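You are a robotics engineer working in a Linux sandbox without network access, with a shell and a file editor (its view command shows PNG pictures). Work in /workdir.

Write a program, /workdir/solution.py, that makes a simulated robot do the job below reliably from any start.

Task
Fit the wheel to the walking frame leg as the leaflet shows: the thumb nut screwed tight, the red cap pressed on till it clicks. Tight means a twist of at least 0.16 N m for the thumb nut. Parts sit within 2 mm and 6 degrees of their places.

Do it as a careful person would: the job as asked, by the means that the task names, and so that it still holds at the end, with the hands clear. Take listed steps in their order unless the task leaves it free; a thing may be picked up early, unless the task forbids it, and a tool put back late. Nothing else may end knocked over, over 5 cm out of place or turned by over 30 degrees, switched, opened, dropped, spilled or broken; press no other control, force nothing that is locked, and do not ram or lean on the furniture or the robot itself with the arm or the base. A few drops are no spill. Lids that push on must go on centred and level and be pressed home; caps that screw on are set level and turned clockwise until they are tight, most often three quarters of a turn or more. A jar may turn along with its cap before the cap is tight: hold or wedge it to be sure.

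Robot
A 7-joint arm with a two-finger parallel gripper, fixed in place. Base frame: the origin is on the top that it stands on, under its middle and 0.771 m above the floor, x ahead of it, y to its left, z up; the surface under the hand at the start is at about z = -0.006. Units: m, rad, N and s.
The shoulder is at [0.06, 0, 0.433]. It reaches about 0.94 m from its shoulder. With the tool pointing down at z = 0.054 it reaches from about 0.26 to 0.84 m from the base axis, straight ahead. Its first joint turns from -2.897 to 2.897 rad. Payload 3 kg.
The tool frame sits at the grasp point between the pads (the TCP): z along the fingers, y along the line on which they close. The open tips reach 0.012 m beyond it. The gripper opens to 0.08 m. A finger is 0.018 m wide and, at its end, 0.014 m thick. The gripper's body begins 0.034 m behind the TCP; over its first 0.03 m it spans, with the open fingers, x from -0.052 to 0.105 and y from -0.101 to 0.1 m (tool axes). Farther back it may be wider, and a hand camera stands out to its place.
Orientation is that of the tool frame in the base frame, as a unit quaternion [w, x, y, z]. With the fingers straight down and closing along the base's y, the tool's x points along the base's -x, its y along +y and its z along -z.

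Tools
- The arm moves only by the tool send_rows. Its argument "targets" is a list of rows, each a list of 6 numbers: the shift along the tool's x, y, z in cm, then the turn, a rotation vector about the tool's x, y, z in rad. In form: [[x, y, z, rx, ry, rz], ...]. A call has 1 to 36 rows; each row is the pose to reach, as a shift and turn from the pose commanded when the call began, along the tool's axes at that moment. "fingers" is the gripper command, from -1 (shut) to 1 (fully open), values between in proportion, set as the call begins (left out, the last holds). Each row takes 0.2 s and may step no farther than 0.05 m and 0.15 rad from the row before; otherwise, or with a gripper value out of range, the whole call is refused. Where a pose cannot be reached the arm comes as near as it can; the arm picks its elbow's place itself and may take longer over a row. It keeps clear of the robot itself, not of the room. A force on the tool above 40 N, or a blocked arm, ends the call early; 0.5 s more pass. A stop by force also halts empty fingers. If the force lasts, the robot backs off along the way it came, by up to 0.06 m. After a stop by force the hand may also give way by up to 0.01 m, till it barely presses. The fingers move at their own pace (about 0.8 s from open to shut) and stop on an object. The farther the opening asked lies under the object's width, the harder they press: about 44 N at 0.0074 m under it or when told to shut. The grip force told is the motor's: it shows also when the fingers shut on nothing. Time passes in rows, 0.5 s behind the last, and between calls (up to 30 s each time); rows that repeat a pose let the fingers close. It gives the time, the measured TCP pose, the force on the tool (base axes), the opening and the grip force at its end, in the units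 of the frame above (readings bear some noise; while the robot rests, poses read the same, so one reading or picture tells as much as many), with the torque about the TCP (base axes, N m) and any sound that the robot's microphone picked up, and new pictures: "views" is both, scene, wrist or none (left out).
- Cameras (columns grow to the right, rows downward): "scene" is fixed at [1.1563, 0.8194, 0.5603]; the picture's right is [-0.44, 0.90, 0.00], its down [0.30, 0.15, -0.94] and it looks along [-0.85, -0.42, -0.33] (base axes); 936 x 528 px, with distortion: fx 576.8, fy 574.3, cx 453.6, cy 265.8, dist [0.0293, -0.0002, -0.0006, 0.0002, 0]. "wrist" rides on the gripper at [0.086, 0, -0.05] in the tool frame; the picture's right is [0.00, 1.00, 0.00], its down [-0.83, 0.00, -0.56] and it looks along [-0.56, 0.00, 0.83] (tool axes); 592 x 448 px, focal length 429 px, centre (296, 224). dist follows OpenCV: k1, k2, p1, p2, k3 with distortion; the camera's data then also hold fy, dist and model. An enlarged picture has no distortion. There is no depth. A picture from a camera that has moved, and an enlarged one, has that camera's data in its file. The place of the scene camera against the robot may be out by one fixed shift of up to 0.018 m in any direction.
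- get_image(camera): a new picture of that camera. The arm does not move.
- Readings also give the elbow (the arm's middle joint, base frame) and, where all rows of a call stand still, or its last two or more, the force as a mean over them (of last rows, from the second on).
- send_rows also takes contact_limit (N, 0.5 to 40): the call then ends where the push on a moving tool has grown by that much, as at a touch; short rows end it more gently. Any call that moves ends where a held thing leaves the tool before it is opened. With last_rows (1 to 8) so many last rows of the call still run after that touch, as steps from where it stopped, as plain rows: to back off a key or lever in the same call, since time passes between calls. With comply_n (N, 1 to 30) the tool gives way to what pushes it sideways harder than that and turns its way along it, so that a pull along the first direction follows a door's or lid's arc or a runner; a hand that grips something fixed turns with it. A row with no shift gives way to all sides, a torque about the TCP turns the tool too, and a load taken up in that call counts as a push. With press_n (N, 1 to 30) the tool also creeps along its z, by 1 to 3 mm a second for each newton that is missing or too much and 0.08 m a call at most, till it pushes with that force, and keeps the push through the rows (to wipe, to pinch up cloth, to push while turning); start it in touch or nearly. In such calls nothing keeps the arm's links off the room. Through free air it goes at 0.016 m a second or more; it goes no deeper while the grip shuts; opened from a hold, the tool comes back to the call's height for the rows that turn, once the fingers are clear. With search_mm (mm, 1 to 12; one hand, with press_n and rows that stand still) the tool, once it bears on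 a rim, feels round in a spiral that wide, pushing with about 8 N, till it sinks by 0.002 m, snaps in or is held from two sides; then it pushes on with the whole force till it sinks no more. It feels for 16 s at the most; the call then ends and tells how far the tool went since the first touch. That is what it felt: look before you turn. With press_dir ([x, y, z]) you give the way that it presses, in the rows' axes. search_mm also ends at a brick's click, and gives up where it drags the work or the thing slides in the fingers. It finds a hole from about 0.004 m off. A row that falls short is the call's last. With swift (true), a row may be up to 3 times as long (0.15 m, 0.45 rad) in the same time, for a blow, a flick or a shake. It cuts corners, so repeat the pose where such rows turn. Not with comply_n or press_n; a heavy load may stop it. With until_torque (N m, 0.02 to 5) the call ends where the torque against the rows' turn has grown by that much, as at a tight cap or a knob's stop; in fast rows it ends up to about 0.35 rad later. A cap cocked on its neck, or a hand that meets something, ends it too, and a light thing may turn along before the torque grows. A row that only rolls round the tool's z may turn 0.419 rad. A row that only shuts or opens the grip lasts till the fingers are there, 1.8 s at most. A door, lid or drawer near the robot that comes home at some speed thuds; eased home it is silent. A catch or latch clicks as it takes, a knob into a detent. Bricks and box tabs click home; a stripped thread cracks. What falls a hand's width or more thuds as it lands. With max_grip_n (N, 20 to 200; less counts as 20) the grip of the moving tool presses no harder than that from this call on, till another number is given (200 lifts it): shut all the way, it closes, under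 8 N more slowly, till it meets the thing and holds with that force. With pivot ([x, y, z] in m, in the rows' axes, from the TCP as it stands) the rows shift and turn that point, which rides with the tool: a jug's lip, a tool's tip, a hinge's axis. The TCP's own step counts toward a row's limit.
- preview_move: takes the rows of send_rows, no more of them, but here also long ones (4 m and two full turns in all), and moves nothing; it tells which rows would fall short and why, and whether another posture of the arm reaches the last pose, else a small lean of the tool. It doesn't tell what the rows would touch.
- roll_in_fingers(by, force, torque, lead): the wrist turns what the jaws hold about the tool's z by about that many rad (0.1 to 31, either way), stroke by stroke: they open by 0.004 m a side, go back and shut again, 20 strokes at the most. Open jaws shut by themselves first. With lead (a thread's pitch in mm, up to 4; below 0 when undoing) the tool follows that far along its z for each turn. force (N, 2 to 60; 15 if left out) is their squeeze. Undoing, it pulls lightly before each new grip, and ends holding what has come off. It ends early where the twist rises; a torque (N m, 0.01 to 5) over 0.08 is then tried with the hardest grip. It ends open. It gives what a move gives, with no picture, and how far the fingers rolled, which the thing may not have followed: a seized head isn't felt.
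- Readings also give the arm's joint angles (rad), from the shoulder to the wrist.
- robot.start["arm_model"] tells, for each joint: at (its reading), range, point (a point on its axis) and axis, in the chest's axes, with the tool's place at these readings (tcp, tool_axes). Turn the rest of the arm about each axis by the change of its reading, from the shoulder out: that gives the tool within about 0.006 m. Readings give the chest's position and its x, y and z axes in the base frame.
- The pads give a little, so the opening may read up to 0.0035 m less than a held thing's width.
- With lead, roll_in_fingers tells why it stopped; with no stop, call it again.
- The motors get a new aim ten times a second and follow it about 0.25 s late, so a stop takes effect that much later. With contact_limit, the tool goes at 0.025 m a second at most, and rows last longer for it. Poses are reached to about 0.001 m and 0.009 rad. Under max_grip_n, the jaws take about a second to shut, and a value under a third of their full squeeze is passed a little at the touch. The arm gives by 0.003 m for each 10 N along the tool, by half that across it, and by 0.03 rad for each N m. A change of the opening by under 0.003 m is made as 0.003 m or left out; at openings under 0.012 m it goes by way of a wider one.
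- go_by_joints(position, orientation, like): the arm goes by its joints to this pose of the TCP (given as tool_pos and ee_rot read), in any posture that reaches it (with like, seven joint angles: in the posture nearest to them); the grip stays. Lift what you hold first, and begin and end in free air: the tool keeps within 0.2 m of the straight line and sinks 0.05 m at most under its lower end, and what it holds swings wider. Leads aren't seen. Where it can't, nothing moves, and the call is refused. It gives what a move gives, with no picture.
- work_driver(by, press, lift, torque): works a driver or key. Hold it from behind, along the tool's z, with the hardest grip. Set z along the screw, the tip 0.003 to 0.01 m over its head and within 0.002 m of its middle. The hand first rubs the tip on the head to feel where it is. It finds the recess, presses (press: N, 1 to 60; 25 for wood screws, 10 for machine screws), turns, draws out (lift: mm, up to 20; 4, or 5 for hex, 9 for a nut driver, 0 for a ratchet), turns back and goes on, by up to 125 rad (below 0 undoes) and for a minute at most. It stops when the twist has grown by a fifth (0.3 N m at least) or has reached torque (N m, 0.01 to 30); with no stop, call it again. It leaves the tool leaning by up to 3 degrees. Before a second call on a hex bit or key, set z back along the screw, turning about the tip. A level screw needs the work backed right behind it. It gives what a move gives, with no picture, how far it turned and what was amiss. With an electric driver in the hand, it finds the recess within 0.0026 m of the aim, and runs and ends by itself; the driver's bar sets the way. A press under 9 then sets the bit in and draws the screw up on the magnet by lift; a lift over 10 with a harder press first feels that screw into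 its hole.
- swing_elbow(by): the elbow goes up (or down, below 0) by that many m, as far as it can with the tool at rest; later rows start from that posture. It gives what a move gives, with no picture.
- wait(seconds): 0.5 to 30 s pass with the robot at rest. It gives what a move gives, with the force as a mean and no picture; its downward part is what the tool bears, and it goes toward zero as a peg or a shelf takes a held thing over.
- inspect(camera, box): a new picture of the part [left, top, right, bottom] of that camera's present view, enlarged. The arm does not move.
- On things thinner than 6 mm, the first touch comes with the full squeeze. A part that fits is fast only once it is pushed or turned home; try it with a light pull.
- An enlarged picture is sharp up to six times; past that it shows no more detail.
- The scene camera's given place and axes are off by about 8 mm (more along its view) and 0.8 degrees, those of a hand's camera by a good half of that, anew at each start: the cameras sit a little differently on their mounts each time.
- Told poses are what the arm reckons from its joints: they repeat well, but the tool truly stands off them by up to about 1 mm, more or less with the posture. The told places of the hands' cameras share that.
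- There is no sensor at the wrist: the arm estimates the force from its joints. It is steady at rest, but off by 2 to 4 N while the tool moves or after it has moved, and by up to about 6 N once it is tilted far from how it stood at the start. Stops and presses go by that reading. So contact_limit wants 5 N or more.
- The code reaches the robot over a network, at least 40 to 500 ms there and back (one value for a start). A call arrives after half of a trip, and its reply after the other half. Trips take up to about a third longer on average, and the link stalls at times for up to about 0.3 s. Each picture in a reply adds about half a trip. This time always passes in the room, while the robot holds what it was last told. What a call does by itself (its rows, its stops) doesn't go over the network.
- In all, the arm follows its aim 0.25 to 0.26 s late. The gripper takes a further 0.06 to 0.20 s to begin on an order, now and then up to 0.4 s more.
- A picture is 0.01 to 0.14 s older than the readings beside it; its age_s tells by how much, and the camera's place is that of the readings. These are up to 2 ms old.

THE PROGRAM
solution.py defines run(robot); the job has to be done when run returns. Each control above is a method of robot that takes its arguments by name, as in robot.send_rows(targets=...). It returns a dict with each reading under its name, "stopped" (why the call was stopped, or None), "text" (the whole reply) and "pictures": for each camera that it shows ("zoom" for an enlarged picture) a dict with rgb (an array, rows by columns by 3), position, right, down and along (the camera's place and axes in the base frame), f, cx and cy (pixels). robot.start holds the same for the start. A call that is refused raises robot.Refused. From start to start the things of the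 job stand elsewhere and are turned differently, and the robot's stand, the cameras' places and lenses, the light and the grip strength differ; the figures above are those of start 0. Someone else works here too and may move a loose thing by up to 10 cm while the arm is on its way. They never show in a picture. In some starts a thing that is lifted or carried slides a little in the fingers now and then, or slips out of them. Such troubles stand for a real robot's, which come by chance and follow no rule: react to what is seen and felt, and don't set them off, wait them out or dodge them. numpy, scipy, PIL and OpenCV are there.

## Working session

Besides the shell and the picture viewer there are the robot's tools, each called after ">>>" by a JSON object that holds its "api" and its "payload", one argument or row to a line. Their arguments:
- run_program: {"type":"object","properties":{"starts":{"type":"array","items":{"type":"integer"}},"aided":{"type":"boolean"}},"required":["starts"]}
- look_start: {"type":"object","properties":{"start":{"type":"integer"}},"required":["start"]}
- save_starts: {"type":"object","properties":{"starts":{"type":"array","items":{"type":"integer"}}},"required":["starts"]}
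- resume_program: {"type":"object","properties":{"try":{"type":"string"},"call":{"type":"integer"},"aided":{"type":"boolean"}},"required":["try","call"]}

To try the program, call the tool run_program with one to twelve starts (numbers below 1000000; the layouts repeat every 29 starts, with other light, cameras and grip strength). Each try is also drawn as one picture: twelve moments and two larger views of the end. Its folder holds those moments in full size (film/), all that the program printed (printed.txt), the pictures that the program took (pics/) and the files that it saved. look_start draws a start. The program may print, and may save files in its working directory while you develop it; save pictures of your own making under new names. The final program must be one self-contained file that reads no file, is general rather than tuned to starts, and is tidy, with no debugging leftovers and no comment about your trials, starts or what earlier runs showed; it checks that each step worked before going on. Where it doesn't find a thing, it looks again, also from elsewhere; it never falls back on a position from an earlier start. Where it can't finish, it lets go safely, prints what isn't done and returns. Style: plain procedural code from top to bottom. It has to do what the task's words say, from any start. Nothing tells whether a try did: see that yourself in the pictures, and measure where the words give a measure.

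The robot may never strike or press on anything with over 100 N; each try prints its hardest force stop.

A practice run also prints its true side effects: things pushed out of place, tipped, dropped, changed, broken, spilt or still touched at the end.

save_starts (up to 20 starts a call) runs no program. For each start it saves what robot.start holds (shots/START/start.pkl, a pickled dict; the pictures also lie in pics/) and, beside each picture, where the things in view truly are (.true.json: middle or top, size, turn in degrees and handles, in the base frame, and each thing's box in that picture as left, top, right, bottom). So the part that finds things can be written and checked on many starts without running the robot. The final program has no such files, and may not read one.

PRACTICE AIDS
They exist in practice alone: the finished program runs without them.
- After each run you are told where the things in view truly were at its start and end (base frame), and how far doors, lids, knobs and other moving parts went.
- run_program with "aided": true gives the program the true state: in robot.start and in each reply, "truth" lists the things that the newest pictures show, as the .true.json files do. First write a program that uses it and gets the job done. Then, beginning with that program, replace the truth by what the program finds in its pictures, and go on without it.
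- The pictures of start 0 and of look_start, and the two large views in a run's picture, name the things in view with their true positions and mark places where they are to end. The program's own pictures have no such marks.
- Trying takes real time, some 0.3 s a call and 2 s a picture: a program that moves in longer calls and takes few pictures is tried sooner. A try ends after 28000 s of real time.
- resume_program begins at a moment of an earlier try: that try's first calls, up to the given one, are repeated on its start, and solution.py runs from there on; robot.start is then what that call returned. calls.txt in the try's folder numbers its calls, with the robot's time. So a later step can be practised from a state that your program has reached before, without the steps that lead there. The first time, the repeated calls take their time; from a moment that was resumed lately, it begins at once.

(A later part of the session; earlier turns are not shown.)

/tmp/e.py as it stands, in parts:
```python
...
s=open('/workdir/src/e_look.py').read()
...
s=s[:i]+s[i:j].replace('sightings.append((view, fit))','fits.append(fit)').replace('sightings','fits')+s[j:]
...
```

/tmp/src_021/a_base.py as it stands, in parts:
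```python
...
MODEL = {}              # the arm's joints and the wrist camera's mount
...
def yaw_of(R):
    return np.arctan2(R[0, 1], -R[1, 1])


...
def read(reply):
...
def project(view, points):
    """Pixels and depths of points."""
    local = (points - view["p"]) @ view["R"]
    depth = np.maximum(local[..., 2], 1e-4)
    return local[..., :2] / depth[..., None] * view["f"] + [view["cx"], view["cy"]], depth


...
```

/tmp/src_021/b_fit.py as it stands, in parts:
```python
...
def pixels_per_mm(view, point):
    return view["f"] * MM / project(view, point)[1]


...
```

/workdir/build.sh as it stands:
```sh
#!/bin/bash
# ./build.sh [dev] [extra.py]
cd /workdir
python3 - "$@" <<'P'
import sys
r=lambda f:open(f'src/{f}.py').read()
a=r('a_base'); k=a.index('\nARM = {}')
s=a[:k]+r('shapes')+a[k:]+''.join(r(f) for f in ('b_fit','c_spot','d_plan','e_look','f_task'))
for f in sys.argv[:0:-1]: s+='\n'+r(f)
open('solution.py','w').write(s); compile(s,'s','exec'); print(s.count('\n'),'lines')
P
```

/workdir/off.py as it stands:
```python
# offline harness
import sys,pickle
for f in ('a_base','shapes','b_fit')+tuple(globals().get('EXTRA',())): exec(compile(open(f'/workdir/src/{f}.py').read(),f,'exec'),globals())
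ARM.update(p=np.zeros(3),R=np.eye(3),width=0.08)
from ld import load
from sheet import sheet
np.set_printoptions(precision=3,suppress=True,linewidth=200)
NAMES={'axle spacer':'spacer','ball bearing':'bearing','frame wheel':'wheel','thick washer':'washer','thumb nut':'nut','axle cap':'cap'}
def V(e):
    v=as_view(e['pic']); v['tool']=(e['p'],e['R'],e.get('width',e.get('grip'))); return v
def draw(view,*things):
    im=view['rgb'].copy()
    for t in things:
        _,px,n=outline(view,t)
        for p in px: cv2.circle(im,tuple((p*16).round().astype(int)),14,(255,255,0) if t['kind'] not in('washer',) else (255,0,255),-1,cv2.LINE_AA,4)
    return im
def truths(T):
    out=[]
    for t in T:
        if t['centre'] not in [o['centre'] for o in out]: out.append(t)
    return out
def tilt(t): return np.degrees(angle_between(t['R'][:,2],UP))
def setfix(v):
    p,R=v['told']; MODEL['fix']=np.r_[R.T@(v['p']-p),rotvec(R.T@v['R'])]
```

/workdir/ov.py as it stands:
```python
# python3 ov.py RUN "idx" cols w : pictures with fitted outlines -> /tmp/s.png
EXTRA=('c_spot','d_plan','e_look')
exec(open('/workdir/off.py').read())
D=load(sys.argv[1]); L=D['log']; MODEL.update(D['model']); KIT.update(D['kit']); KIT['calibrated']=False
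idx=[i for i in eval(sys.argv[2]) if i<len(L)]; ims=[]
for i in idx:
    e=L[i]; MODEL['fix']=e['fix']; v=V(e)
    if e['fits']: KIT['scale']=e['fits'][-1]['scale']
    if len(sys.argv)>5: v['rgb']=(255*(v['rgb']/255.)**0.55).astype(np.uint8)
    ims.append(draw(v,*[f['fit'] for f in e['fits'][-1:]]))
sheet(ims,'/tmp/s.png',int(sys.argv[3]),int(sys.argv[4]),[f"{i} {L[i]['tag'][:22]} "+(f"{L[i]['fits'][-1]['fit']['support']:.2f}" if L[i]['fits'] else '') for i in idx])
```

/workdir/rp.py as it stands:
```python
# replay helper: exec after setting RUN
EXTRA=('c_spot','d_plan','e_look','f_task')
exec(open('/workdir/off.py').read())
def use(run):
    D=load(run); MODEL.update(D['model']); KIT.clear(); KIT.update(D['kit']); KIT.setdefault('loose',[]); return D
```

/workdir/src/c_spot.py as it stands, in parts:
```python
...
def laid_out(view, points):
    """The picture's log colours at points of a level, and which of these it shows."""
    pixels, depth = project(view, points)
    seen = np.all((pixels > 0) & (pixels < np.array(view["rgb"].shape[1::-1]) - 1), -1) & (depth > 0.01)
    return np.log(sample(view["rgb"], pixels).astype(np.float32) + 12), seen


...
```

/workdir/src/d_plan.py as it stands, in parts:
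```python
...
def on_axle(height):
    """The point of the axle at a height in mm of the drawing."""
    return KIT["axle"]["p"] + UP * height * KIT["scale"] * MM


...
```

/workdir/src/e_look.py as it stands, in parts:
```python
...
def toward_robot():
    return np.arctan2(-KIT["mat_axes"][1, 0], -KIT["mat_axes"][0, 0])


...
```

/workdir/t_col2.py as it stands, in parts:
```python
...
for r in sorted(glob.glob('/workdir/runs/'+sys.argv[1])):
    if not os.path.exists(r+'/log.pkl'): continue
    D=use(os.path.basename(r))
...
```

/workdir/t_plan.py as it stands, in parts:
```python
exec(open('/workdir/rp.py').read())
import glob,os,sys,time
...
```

```bash
cd /workdir; for s in 0 1 2 5; do echo == $s; grep -E "^TIP|^DROP|fit_fallen|truetilt [1-9][0-9]|<< put_down|<< pick = False" runs/022_start$s/out.txt | sed -E 's/ d \[[^]]*\]//' | cut -c1-190; done
```

```text
== 0
FIT pic 5 fit_lying<scan<survey bearing sup 0.81 p [ 0.297   0.2328 -0.0049] tilt 10.3 err [-3.0, 0.8, -4.9] truetilt 10 cpu 0.4
FIT pic 6 fit_lying<scan<survey spacer sup 0.82 p [ 0.326   0.2758 -0.0063] tilt 19.0 err [-2.0, -0.2, -8.3] truetilt 19 cpu 0.3
   part bearing [ 0.2998  0.2321 -0.0015] err [-0.2, 0.1, -1.5] truetilt 10
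   part spacer [ 0.3286  0.2746 -0.0029] err [0.6, -1.4, -4.9] truetilt 19
FIT pic 19 fit_lying<reach_for<pick spacer sup 0.87 p [0.3287 0.2756 0.0011] tilt 18.8 err [0.7, -0.4, -0.9] truetilt 19 cpu 0.2
FIT pic 20 fit_lying<reach_for<pick spacer sup 0.86 p [0.3285 0.2755 0.0012] tilt 18.8 err [0.5, -0.5, -0.8] truetilt 19 cpu 0.2
FIT pic 21 look_in_hand<pick<_tip_over spacer sup 0.76 p [0.3388 0.2662 0.0485] tilt 18.7 err [0.8, -0.8, -0.5] truetilt 19 cpu 0.1
TIP spacer [ 0.397   0.5177 -0.0022] None
FIT pic 23 fit_lying<scan<search spacer sup 0.87 p [0.4049 0.5111 0.0004] tilt 3.4 err [-0.1, 0.1, -3.6] truetilt 180 cpu 0.2
FIT pic 24 fit_lying<reach_for<pick spacer sup 0.17 p [0.4061 0.5177 0.0022] tilt 18.4 err [-48.9, 43.7, -1.8] truetilt 180 cpu 0.3
FIT pic 26 fit_lying<scan<search spacer sup 0.84 p [0.456  0.4734 0.0008] tilt 0.3 err [1.0, -0.6, -3.2] truetilt 180 cpu 0.2
<< pick = False
FIT pic 27 fit_lying<reach_for<pick spacer sup 0.81 p [0.4559 0.4746 0.0029] tilt 0.2 err [0.9, 0.6, -1.1] truetilt 180 cpu 0.2
FIT pic 28 fit_lying<reach_for<pick spacer sup 0.80 p [0.4559 0.4744 0.0029] tilt 0.2 err [0.9, 0.4, -1.1] truetilt 180 cpu 0.2
FIT pic 29 look_in_hand<pick<fit_part spacer sup 0.77 p [0.4572 0.4745 0.0516] tilt 0.1 err [1.2, 0.5, -0.4] truetilt 180 cpu 0.1
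FIT pic 31 look_in_hand<hover<put_on_axle spacer sup 0.87 p [0.2724 0.4306 0.116 ] tilt 0.1 err [0.4, 0.6, -0.0] truetilt 180 cpu 0.1
FIT pic 33 height_on_axle<drive_home<fit_part spacer sup 0.58 p [0.2718 0.4299 0.0317] tilt 0.3 err [-0.2, -0.1, -0.3] truetilt 180 cpu 0.3
FIT pic 46 fit_lying<scan<search bearing sup 0.82 p [ 0.2997  0.2321 -0.001 ] tilt 10.5 err [-0.3, 0.1, -1.0] truetilt 10 cpu 0.2
FIT pic 58 fit_lying<reach_for<pick bearing sup 0.83 p [ 0.3     0.2323 -0.0003] tilt 10.1 err [0.0, 0.3, -0.3] truetilt 10 cpu 0.2
FIT pic 59 fit_lying<reach_for<pick bearing sup 0.85 p [ 0.2999  0.2324 -0.0006] tilt 10.1 err [-0.1, 0.4, -0.6] truetilt 10 cpu 0.2
FIT pic 60 look_in_hand<pick<fit_part bearing sup 0.87 p [0.3065 0.2273 0.0477] tilt 10.3 err [0.5, 0.3, -0.3] truetilt 10 cpu 0.1
DROP washer [0.4056 0.4486 0.0466]
FIT pic 71 fit_lying<scan<search washer sup 0.49 p [0.4022 0.4535 0.0083] tilt 22.4 err [0.2, 0.5, 3.3] truetilt 29 cpu 0.3
FIT pic 73 fit_lying<scan<search washer sup 0.78 p [0.4029 0.4532 0.0044] tilt 29.6 err [0.9, 0.2, -0.6] truetilt 29 cpu 0.2
FIT pic 74 fit_lying<reach_for<pick washer sup 0.61 p [0.4026 0.4535 0.0043] tilt 29.8 err [0.6, 0.5, -0.7] truetilt 29 cpu 0.4
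FIT pic 75 look_in_hand<pick<fit_part washer sup 0.65 p [0.4151 0.4498 0.0537] tilt 21.4 err [1.1, 0.8, 0.7] truetilt 29 cpu 0.3
FIT pic 76 look_in_hand<put_down<fit_part washer sup 0.68 p [0.4294 0.5232 0.0397] tilt 21.9 err [3.4, -0.8, 0.7] truetilt 21 cpu 0.3
<< put_down = None
DROP nut [0.2956 0.4587 0.0928]
FIT pic 88 fit_lying<scan<search nut sup 0.26 p [0.1309 0.5537 0.0051] tilt 14.7 err [-163.1, 95.7, -68.9] truetilt 17 cpu 0.5
FIT pic 89 fit_lying<scan<search nut sup 0.24 p [0.2907 0.4589 0.0073] tilt 21.5 err [-3.3, 0.9, -66.7] truetilt 17 cpu 0.5
FIT pic 90 fit_lying<scan<search nut sup 0.24 p [0.2909 0.4546 0.0133] tilt 21.8 err [-3.1, -3.4, -60.7] truetilt 17 cpu 0.5
FIT pic 92 fit_lying<scan<search nut sup 0.27 p [0.293  0.4599 0.007 ] tilt 17.6 err [-1.0, 1.9, -67.0] truetilt 17 cpu 0.5
FIT pic 93 fit_lying<scan<search nut sup 0.25 p [0.3009 0.4616 0.0047] tilt 5.7 err [6.9, 3.6, -69.3] truetilt 17 cpu 0.5
FIT pic 96 fit_lying<scan<search nut sup 0.20 p [0.1336 0.5564 0.0065] tilt 22.3 err [-160.4, 98.4, -67.5] truetilt 17 cpu 0.5
FIT pic 97 fit_lying<scan<search nut sup 0.30 p [0.2946 0.4676 0.0097] tilt 20.3 err [0.6, 9.6, -64.3] truetilt 17 cpu 0.5
FIT pic 99 fit_lying<scan<search nut sup 0.26 p [0.4299 0.781  0.0085] tilt 17.5 err [135.9, 323.0, -65.5] truetilt 17 cpu 0.5
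FIT pic 100 fit_lying<scan<search nut sup 0.21 p [0.3587 0.6949 0.0083] tilt 11.2 err [64.7, 236.9, -65.7] truetilt 17 cpu 0.5
FIT pic 101 fit_lying<scan<search nut sup 0.19 p [0.319 0.73  0.006] tilt 19.4 err [25.0, 272.0, -68.0] truetilt 17 cpu 0.5
FIT pic 103 fit_lying<scan<search nut sup 0.22 p [0.1294 0.5541 0.0062] tilt 20.9 err [-164.6, 96.1, -67.8] truetilt 17 cpu 0.5
FIT pic 103 fit_fallen<scan<search nut sup 0.34 p [0.1332 0.5447 0.0061] tilt 90.9 err [-160.8, 86.7, -67.9] truetilt 17 cpu 1.8
FIT pic 104 fit_lying<scan<search nut sup 0.24 p [0.291  0.459  0.0105] tilt 19.0 err [-3.0, 1.0, -63.5] truetilt 17 cpu 0.6
FIT pic 104 fit_fallen<scan<search nut sup 0.72 p [0.2947 0.4584 0.0739] tilt 16.8 err [0.7, 0.4, -0.1] truetilt 17 cpu 1.7
FIT pic 105 fit_lying<reach_for<pick nut sup 0.70 p [0.295  0.4587 0.0729] tilt 15.2 err [1.0, 0.7, -1.1] truetilt 17 cpu 0.5
FIT pic 106 look_in_hand<pick<fit_part nut sup 0.83 p [0.2987 0.4638 0.1224] tilt 17.7 err [0.7, -0.2, 0.4] truetilt 17 cpu 0.1
<< put_down = None
TIP cap [ 0.4349  0.5373 -0.0022] None
== 1
TIP spacer [ 0.671  -0.0522 -0.0045] None
FIT pic 23 fit_lying<scan<search spacer sup 0.89 p [ 0.6703 -0.0656 -0.0016] tilt 2.5 err [-0.7, 0.4, -2.6] truetilt 180 cpu 0.2
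FIT pic 24 fit_lying<reach_for<pick spacer sup 0.83 p [ 0.6705 -0.0656  0.0008] tilt 0.3 err [-0.5, 0.4, -0.2] truetilt 180 cpu 0.2
FIT pic 25 fit_lying<reach_for<pick spacer sup 0.81 p [ 0.6704 -0.0656  0.0009] tilt 0.4 err [-0.6, 0.4, -0.1] truetilt 180 cpu 0.2
FIT pic 26 look_in_hand<pick<fit_part spacer sup 0.85 p [ 0.6708 -0.0661  0.0491] tilt 0.5 err [-0.2, -0.1, 0.1] truetilt 180 cpu 0.1
FIT pic 28 look_in_hand<hover<put_on_axle spacer sup 0.79 p [0.5262 0.0185 0.1142] tilt 0.4 err [0.2, -0.5, -0.8] truetilt 180 cpu 0.1
FIT pic 30 height_on_axle<drive_home<fit_part spacer sup 0.53 p [0.5256 0.0189 0.03  ] tilt 0.7 err [-0.4, -0.1, 0.0] truetilt 180 cpu 0.3
DROP washer [ 0.5225 -0.0171  0.0927]
FIT pic 70 fit_lying<scan<search washer sup 0.27 p [ 0.5209 -0.0148  0.0094] tilt 5.2 err [-3.1, 1.2, -55.6] truetilt 22 cpu 0.4
FIT pic 72 fit_lying<scan<search washer sup 0.26 p [ 0.528  -0.0155  0.0053] tilt 21.8 err [4.0, 0.5, -59.7] truetilt 22 cpu 0.4
FIT pic 75 fit_lying<scan<search washer sup 0.24 p [ 0.5182 -0.0153  0.0136] tilt 6.0 err [-5.8, 0.7, -51.4] truetilt 22 cpu 0.5
FIT pic 78 fit_lying<scan<search washer sup 0.27 p [ 0.5282 -0.0153  0.007 ] tilt 22.5 err [4.2, 0.7, -58.0] truetilt 22 cpu 0.4
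FIT pic 78 fit_fallen<scan<search washer sup 0.87 p [ 0.5235 -0.016   0.065 ] tilt 21.1 err [-0.5, 0.0, -0.0] truetilt 22 cpu 0.7
== 2
TIP spacer [ 0.1074  0.7426 -0.0045] None
FIT pic 23 fit_lying<scan<search spacer sup 0.79 p [ 0.1308  0.7353 -0.    ] tilt 0.2 err [0.8, 0.3, -1.0] truetilt 180 cpu 0.2
FIT pic 24 fit_lying<reach_for<pick spacer sup 0.80 p [0.1307 0.7354 0.001 ] tilt 0.3 err [0.7, 0.4, -0.0] truetilt 180 cpu 0.2
FIT pic 25 look_in_hand<pick<fit_part spacer sup 0.82 p [0.1306 0.7354 0.0499] tilt 0.2 err [0.6, 0.4, -0.1] truetilt 180 cpu 0.1
FIT pic 27 look_in_hand<hover<put_on_axle spacer sup 0.83 p [0.0635 0.535  0.1164] tilt 0.3 err [0.5, 1.0, 0.4] truetilt 180 cpu 0.1
FIT pic 29 height_on_axle<drive_home<fit_part spacer sup 0.63 p [0.0634 0.5343 0.0319] tilt 0.6 err [0.4, 0.3, 1.9] truetilt 180 cpu 0.3
FIT pic 32 height_on_axle<drive_home<fit_part spacer sup 0.64 p [0.0633 0.5345 0.0319] tilt 0.3 err [0.3, -0.5, 1.9] truetilt 180 cpu 0.3
FIT pic 35 height_on_axle<drive_home<fit_part spacer sup 0.63 p [0.0635 0.5345 0.0315] tilt 0.4 err [0.5, -0.5, 1.5] truetilt 180 cpu 0.4
DROP bearing [0.029  0.5421 0.0935]
FIT pic 66 fit_lying<scan<search bearing sup 0.24 p [-0.1813  0.3051  0.0004] tilt 15.6 err [-211.3, -236.9, -66.6] truetilt 21 cpu 0.4
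FIT pic 67 fit_lying<scan<search bearing sup 0.22 p [-0.166   0.3619 -0.0022] tilt 21.9 err [-196.0, -180.1, -69.2] truetilt 21 cpu 0.4
FIT pic 72 fit_fallen<scan<search bearing sup 0.81 p [0.031  0.5423 0.0675] tilt 20.8 err [1.0, 0.3, 0.5] truetilt 21 cpu 0.7
== 5
TIP spacer [ 0.1494 -0.6696 -0.003 ] None
FIT pic 23 fit_lying<scan<search spacer sup 0.87 p [ 0.133  -0.6738 -0.001 ] tilt 10.4 err [-2.0, -1.8, -3.0] truetilt 180 cpu 0.2
FIT pic 24 fit_lying<reach_for<pick spacer sup 0.77 p [ 0.1339 -0.6728  0.0021] tilt 0.4 err [-1.1, -0.8, 0.1] truetilt 180 cpu 0.2
FIT pic 25 fit_lying<reach_for<pick spacer sup 0.76 p [ 0.1337 -0.6727  0.0021] tilt 0.4 err [-1.3, -0.7, 0.1] truetilt 180 cpu 0.2
FIT pic 26 look_in_hand<pick<fit_part spacer sup 0.85 p [ 0.1334 -0.673   0.0512] tilt 0.7 err [-0.6, 0.0, 0.2] truetilt 180 cpu 0.1
FIT pic 28 look_in_hand<hover<put_on_axle spacer sup 0.83 p [ 0.1379 -0.5183  0.118 ] tilt 0.2 err [-0.1, -0.3, -0.0] truetilt 179 cpu 0.1
FIT pic 30 height_on_axle<drive_home<fit_part spacer sup 0.62 p [ 0.1376 -0.5172  0.0324] tilt 0.3 err [-1.4, -0.2, 0.4] truetilt 180 cpu 0.3
<< put_down = None
DROP bearing [ 0.1412 -0.5507  0.0955]
FIT pic 69 fit_lying<scan<search bearing sup 0.20 p [ 0.145  -0.982   0.0031] tilt 25.5 err [4.0, -434.0, -64.9] truetilt 19 cpu 0.5
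FIT pic 71 fit_fallen<scan<search bearing sup 0.82 p [ 0.1398 -0.5479  0.0687] tilt 19.5 err [-1.2, 0.1, 0.7] truetilt 19 cpu 0.8
```

```bash
cd /workdir && python3 ov.py 022_start1 "77,78" 2 500 && cp /tmp/s.png /tmp/s1.png && python3 ov.py 022_start2 "72,29" 2 500 && python3 -c "
import cv2,numpy as np
cv2.imwrite('/tmp/s.png',np.vstack([cv2.imread('/tmp/s1.png'),cv2.imread('/tmp/s.png')]))"
```

```text
(no output)
```

View /tmp/s.png

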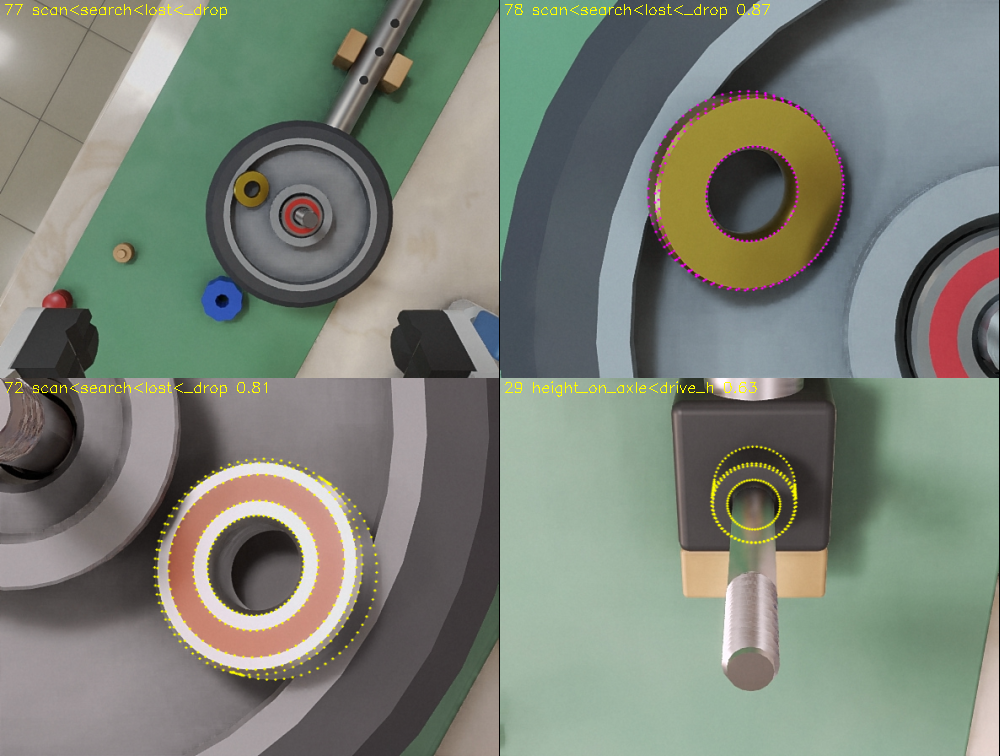

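```bash
cd /workdir && cat > /tmp/t.py <<'E'
exec(open('/workdir/rp.py').read())
import glob,os
rows=[];ims=[]
for r in sorted(glob.glob('/workdir/runs/0[12]*')):
    b=os.path.basename(r)
    if b<'014' or not os.path.exists(r+'/log.pkl'): continue
    D=use(b)
    for i,e in enumerate(D['log']):
        if 'height_on' in e['tag'] and e['fits'] and e['fits'][-1]['fit']['kind']=='spacer':
            f=e['fits'][-1]['fit']; MODEL['fix']=e['fix']; v=V(e)
            rel=np.degrees((yaw_of(e['R'])-toward_robot()+np.pi)%(2*np.pi)-np.pi)
            px,_=project(v,f['p']); z=pixels_per_mm(v,f['p'])
            im=cv2.getRectSubPix(v['rgb'],(int(44*z),int(44*z)),tuple(px)); im=cv2.resize(im,(250,250))
            rows.append((round(f['support'],2),b,i,round(rel),round((f['p'][2]-on_axle(-73.4)[2])*1000,1),round(z,1),im))
rows.sort(key=lambda r:r[0])
print([r[:6] for r in rows[:14]]); print(np.percentile([r[0] for r in rows],[0,10,50,90]), sorted(r[4] for r in rows))
sel=rows[:5]+sorted(rows,key=lambda r:r[4])[:3]+sorted(rows,key=lambda r:r[4])[-2:]
for r in sel: cv2.putText(r[6],f'{r[0]} {r[3]} {r[4]}',(3,15),0,.5,(255,255,0))
cv2.imwrite('/tmp/s.png',np.vstack([np.hstack([r[6] for r in sel[k:k+5]]) for k in (0,5)])[...,::-1])
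E
timeout 550 python3 /tmp/t.py | sed 's/np.float64//g;s/np.float32//g'
```

```text
[((0.1), '015_start15', 20, -83, (16.2), (5.4)), ((0.11), '015_start12', 32, -79, (12.8), (5.3)), ((0.12), '015_start14', 23, -91, (12.1), (5.4)), ((0.12), '015_start15', 22, -25, (14.5), (5.3)), ((0.12), '015_start6', 21, -91, (13.5), (5.4)), ((0.13), '015_start2', 20, -83, (83.1), (7.6)), ((0.14), '015_start9', 20, -86, (3.5), (5.1)), ((0.15), '015_start13', 20, -91, (11.4), (5.4)), ((0.15), '015_start16', 20, -83, (7.8), (5.2)), ((0.15), '015_start6', 23, -33, (18.2), (5.5)), ((0.16), '015_start14', 25, -34, (13.2), (5.4)), ((0.16), '015_start2', 22, -25, (12.2), (5.3)), ((0.17), '015_start12', 34, -22, (22.2), (5.5)), ((0.17), '015_start15', 24, -140, (38.8), (5.9))]
[0.1   0.15  0.57  0.648] [(-2.8), (-2.6), (-2.2), (-2.1), (-2.0), (-2.0), (-1.9), (-1.9), (-1.8), (-1.7), (-1.6), (-1.5), (-1.3), (-1.3), (-1.2), (-1.1), (-1.0), (-0.9), (-0.9), (-0.7), (-0.6), (-0.4), (-0.4), (-0.4), (-0.3), (-0.2), (-0.2), (-0.1), (-0.1), (-0.1), (-0.1), (-0.0), (-0.0), (0.0), (0.2), (0.2), (0.4), (0.4), (0.4), (0.4), (0.4), (0.5), (0.6), (0.6), (0.6), (0.6), (0.6), (0.7), (0.7), (0.7), (0.7), (0.8), (0.8), (0.9), (0.9), (0.9), (1.0), (1.1), (1.1), (3.5), (7.8), (11.4), (12.1), (12.2), (12.8), (13.2), (13.5), (14.5), (16.2), (16.8), (18.2), (18.2), (18.4), (22.2), (38.8), (43.5), (44.2), (46.7), (50.0), (59.2), (59.3), (60.6), (83.1)]
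```

View /tmp/s.png

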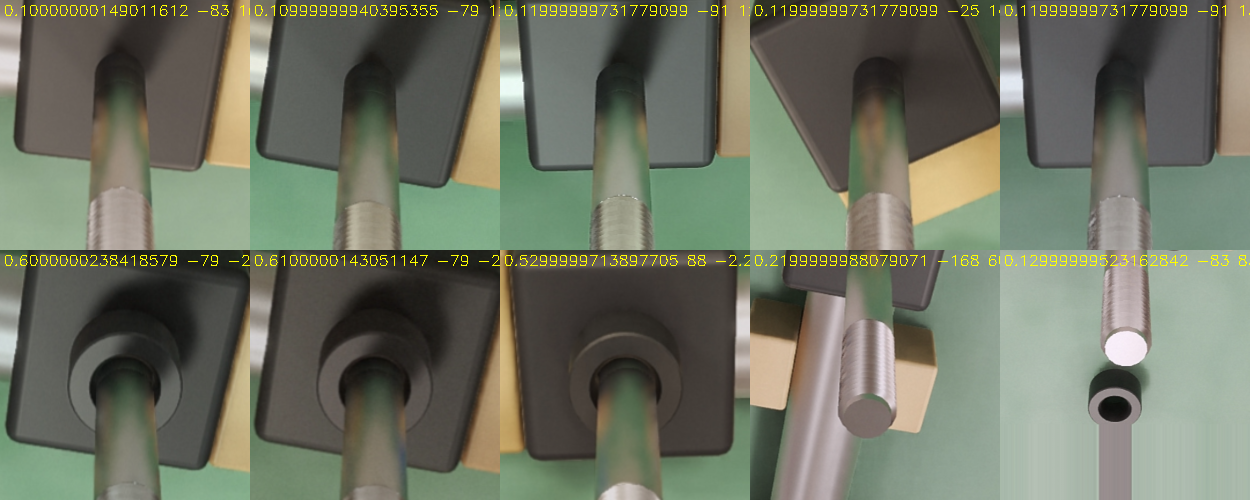

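```bash
cd /workdir && cat build.sh && wc -l src/*
```

```text
#!/bin/bash
# ./build.sh [dev] [extra.py]
cd /workdir
python3 - "$@" <<'P'
import sys
r=lambda f:open(f'src/{f}.py').read()
a=r('a_base'); k=a.index('\nARM = {}')
s=a[:k]+r('shapes')+a[k:]+''.join(r(f) for f in ('b_fit','c_spot','d_plan','e_look','f_task'))
for f in sys.argv[:0:-1]: s+='\n'+r(f)
open('solution.py','w').write(s); compile(s,'s','exec'); print(s.count('\n'),'lines')
P
  317 src/a_base.py
  204 src/b_fit.py
   75 src/c_spot.py
  206 src/d_plan.py
   92 src/dev.py
  266 src/e_look.py
  301 src/f_task.py
   50 src/shapes.py
   34 src/x_collect.py
   22 src/x_prev.py
   20 src/x_probe.py
   46 src/x_tumble.py
 1633 total
```

```bash
cd /workdir && cat src/f_task.py
```

```text
# ----------------------------------------------------------------- handling

def other_than(part):
    return [other for other in KIT["loose"] if other is not part]


def lost(robot, place):
    """A part is not where it was: finds it again."""
    KIT["held"] = None
    search(robot, [on_counter(place)])


def reach_for(robot, part, avoid):
    """Brings the open hand up to a part and looks at it there. Returns the part as seen and the grasp."""
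    for attempt in range(5):
        plan = plan_grasp(part, other_than(part) + KIT["fitted"], avoid)
        if plan is None:
            raise Trouble(f"the hand finds no room to take the {part['kind']}")
        set_jaws(robot, plan["opening"])
        near = np.linalg.norm(plan["ready"] - ARM["p"]) < 0.012 and turned_from(plan["R"]) < 0.3
        if not (move(robot, plan["ready"], plan["R"], rest=1) if near else travel(robot, plan["ready"], plan["R"])):
            avoid.append(plan["R"])
            continue
        view = close_picture(robot, part["p"], size(part["kind"], "radius") + 0.012)
        seen = fit_lying(view, part, 0.012)
        KIT["loose"] = other_than(part) + ([seen] if seen else [])
        if seen is None:
            lost(robot, part["p"])
            avoid.append(plan["R"])
            break
        if alike(seen, part, (1.5 + 0.7 * attempt) * MM, 0.05 + 0.02 * attempt):
            plan.update(p=plan["p"] + seen["p"] - part["p"], ready=plan["ready"] + seen["p"] - part["p"])
            settle(robot, plan["ready"], plan["R"], 1.2 * MM)
            return seen, plan
        part = seen
    return part, None


def pick(robot, part, avoid):
    """One try at taking a part. True if it hangs in the fingers and has been measured there."""
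    kind = part["kind"]
    part, plan = reach_for(robot, part, avoid)
    if plan is None:
        return False
    back = -plan["R"][:, 2]
    if not any(ease(robot, plan["p"] + back * short, plan["R"], back, 7) for short in (0, MM, 2 * MM)):
        avoid.append(plan["R"])
        move(robot, plan["ready"])
        return False
    set_jaws(robot, 0)
    KIT["loose"] = other_than(part)
    KIT["held"] = body(kind, (part["p"] - ARM["p"]) @ ARM["R"], ARM["R"].T @ part["R"])
    move(robot, ARM["p"] + UP * 0.006, step=0.003)
    move(robot, plan["ready"] + UP * 0.004, step=0.015)
    if holding() and look_in_hand(robot):
        return True
    avoid.append(plan["R"])
    if holding():
        feel(robot, plan["p"] + UP * MM, 7)
        set_jaws(robot, plan["opening"])
        move(robot, plan["ready"])
    lost(robot, part["p"])
    return False


def put_down(robot):
    """Stands the held part on an open place of the mat."""
    kind, avoid = KIT["held"]["kind"], []
    for _ in range(3):
        plan = plan_put_down(avoid)
        if plan is None:
            break
        place = on_counter(plan["p"] + plan["R"] @ KIT["held"]["p"])
        arrived = travel(robot, plan["ready"], plan["R"])
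        if not holding():
            lost(robot, ARM["p"])
            return
        if arrived:
            look_in_hand(robot)
            p, R = resting(place, yaw_of(ARM["R"]))
            ease(robot, p - UP * 1.5 * MM, R, UP, 5)
            KIT["loose"].append(body(kind, place + UP * size(kind, "height") / 2))
            set_jaws(robot, open_for(kind))
            KIT["held"] = None
            move(robot, ARM["p"] + UP * 0.045, step=0.015)
            return
        avoid.append(plan["R"])
    raise Trouble(f"there is no free place for the {kind}")


def grasp_cost(part, fitted):
    plan = plan_grasp(part, [other for other in other_than(part) if other["kind"] != "wheel"] + fitted)
    return plan["cost"] if plan else np.inf


def clear_way_for_wheel(robot, seat):
    """Sees where the parts lie now, and moves those that the fitted wheel would keep the hand from."""
    wheel, avoid = body("wheel", on_axle(seat)), []
    KIT["loose"] = []
    search(robot)
    for attempt in range(12):
        covered = [part for part in KIT["loose"] if part["kind"] != "wheel"
                   and grasp_cost(part, [wheel]) > grasp_cost(part, []) + 0.6 + 0.1 * attempt]
        if not covered:
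            return
        if pick(robot, covered[0], avoid):
            put_down(robot)
            avoid = []
    raise Trouble("parts still lie where the wheel would cover them")


# ----------------------------------------------------------------- assembly

def hover(robot, avoid):
    """Brings the held part, upright, to just over the axle's tip. False if that did not work.
    The tip is measured anew on the way, unless the part is the wheel, which hides it."""
    kind = KIT["held"]["kind"]
    plan = plan_threading(avoid)
    if plan is None:
        return False
    avoid.append(plan["R"])
    if not (travel(robot, on_axle(70), plan["R"]) if kind == "wheel" else look_at_axle(robot, plan["R"])):
        return False
    for attempt in range(5):
        p, R = upright(ARM["R"], KIT["axle"]["p"] + UP * (size(kind, "height") / 2 + 0.005))
        if np.linalg.norm(p - ARM["p"]) < 1.5 * MM and turned_from(R) < 0.03 + 0.012 * attempt:
            settle(robot, p, R)
            return True
        move(robot, p, R, step=0.012, rest=1)
        if not (holding() and look_in_hand(robot)):
            break
    return False


def slide_on(robot, seat, early):
    """Slides the held part down the axle as far as the hand can follow. True if it is on.
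    Where it catches on the tip, it is lifted and tried a little to the side."""
    kind, tip = KIT["held"]["kind"], KIT["axle"]["p"]
    end, R = upright(ARM["R"], on_axle(seat + early))
    end[2] += max(0, (end - tip) @ R[:, 2] - PALM + 0.005) / -R[2, 2]

    def depth():
        return tip[2] - (ARM["p"] + ARM["R"] @ KIT["held"]["p"])[2] + size(kind, "height") / 2

    entered = (12 if kind == "wheel" else 1) * MM
    sides = [(0, 0), (1.5, 0), (-1.5, 0), (0, 1.3), (0, -1.3), (0, 0)]
    for count, (x, y) in enumerate(sides, 1):
        p = end + hand(yaw_of(R)) @ [x * MM, y * MM, 0]
        settle(robot, np.r_[p[:2], ARM["p"][2]], R, 0.7 * MM)
        if not feel(robot, p, 6, R) and holding() and kind != "nut" and (depth() > entered or count == len(sides)):
            push(robot, p, R, 30)
        if not holding():
            return False
        if depth() > min(size(kind, "height") * 0.8, 0.005 if kind == "cap" else 1):
            return True
        entered = min(entered, depth() + 1.2 * MM)
        move(robot, ARM["p"] + UP * (max(depth(), 0) + 0.004), R, step=0.005)
    return False


def withdraw(robot):
    """Draws the hand straight up, off the axle."""
    move(robot, ARM["p"] + UP * max(KIT["axle"]["p"][2] + 0.035 - ARM["p"][2], 0.01), step=0.015)


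def put_on_axle(robot, kind, seat, early):
    """One try at threading the held part. It ends on the axle or, failing that, loose on the counter."""
    avoid = []
    for _ in range(3):
        if hover(robot, avoid) and slide_on(robot, seat, early):
            set_jaws(robot, open_for(kind))
            KIT.update(held=None, capped=kind == "cap")
            withdraw(robot)
            return True
        if not holding():
            lost(robot, ARM["p"])
            return False
    put_down(robot)
    return False


def press_home(robot, kind, seat, over, force):
    """Pushes a part down the axle with the fingertips. Far down, the hand leans so that its palm passes the tip."""
    top = seat + SHAPES[kind]["height"] / 2
    lean = 0.82 if top < -38 else 0.0
    opening = {"wheel": 0.026, "cap": 0.0}.get(kind, 2 * size("axle", "radius") + 0.004)
    plan = plan_touch(on_axle(top), lean, opening)
    set_jaws(robot, opening)
    look_at_axle(robot, plan["R"])
    R = plan["R"]
    seated = on_axle(top) - R @ lowest_edge(lean)
    ready = seated + UP * (max(-top * KIT["scale"] * MM, over) + 0.01)
    move(robot, ready, R, step=0.015)
    if feel(robot, seated + UP * (over + 0.002), 8, R):
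        push(robot, seated - UP * 0.003, R, force)
    move(robot, ready, R, step=0.015)


def screw_down(robot, seat):
    """Turns the nut clockwise. True if it meets the full torque, and a fresh grip meets it again at once."""
    set_jaws(robot, open_for("nut", 0.013))
    R = hand(bearing_of(KIT["axle"]["p"])[0] + np.pi - MODEL["range"][6].mean())
    look_at_axle(robot, R)
    p = on_axle(seat - 2) + UP * TIP
    move(robot, p + UP * 0.04, R, step=0.015)
    settle(robot, p + UP * 0.04, R)
    tight = resisted = False
    for _ in range(8):
        if tight or not feel(robot, p, 7):
            break
        read(robot.roll_in_fingers(by=20, lead=1.5, torque=0.3))
        rolled = float(ARM["text"].partition("fingers rolled:")[2].split()[0])
        before, resisted = resisted, "torque asked for" in ARM["text"]
        tight = before and resisted and abs(rolled) < 0.3
        if ARM["stopped"] and not resisted:
            break
    withdraw(robot)
    return tight


def drive_home(robot, kind, seat):
    """Sees a threaded part to its seat. False if it turns out not to be on the axle."""
    tight = False
    for attempt in range(8):
        over = height_on_axle(robot, kind, seat)
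        if over is None:
            return False
        fast = {"nut": tight, "cap": "snap" in ARM["heard"]}.get(kind, over < MM or attempt > 1)
        if fast and over < (2.5 if kind == "cap" else 1.8) * MM:
            KIT["fitted"].append(body(kind, on_axle(seat) + UP * over))
            return True
        if kind == "nut":
            tight = screw_down(robot, seat)
        else:
            press_home(robot, kind, seat, over, 34 if attempt else 30)
    raise Trouble(f"the {kind} is on the axle but not home")


def poor_hold():
    """Whether the part hangs by its very top, or too askew to be measured and pushed well."""
    kind, middle, axis = KIT["held"]["kind"], KIT["held"]["p"], KIT["held"]["R"][:, 2]
    hold = TIP - middle[2] + size(kind, "height") / 2
    return kind != "wheel" and (hold < min(4.5 * MM, size(kind, "height") / 2) or angle_between(axis, -UP) > 0.22)


def next_part(robot, kind):
    """The loose part of this kind that lies nearest to the axle."""
    if missing(kind) > 0:
        search(robot)
    parts = [part for part in KIT["loose"] if part["kind"] == kind]
    if not parts:
        raise Trouble(f"the {kind} was not found")
    return min(parts, key=lambda part: np.linalg.norm(part["p"] - KIT["axle"]["p"]))


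def fit_part(robot, kind, seat, early):
    """Takes a part, anew if it hangs badly, threads it onto the axle and sees it home."""
    avoid, regrasps = [], 0
    for _ in range(14):
        if kind == "wheel":
            clear_way_for_wheel(robot, seat)
        if not pick(robot, next_part(robot, kind), avoid):
            continue
        ARM["heard"], avoid = "", []
        regrasps = regrasps + 1 if poor_hold() and regrasps < 2 else 0
        if regrasps:
            put_down(robot)
        elif put_on_axle(robot, kind, seat, early):
            if drive_home(robot, kind, seat):
                return
            lost(robot, KIT["axle"]["p"])
    raise Trouble(f"the {kind} did not get onto the axle")


def let_go(robot):
    """Puts down whatever is held and lifts the open hand clear."""
    try:
        if holding():
            put_down(robot)
    except Trouble:
        feel(robot, on_counter(ARM["p"]), 5)
    set_jaws(robot, max(ARM["width"] + 0.01, 0.03))
    move(robot, ARM["p"] + UP * max(KIT["mat_z"] + 0.22 - ARM["p"][2], 0.01), step=0.02)


def run(robot):
    wake(robot)
    KIT.clear()
    KIT.update(scale=1.0, mat_z=0.0, calibrated=False, capped=False, held=None, loose=[], fitted=[], pegs=[],
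               to_fit=[kind for kind, _, _ in STEPS])
    try:
        measure_kit(robot)
        for kind, seat, early in STEPS:
            fit_part(robot, kind, seat, early)
            KIT["to_fit"].remove(kind)
        print("Done: the wheel is fitted, the nut is tight and the cap has clicked on.")
    except (Trouble, robot.Refused) as trouble:
        print(f"Not done: {trouble}. Still to fit: {', '.join(KIT['to_fit'])}.")
    let_go(robot)
```

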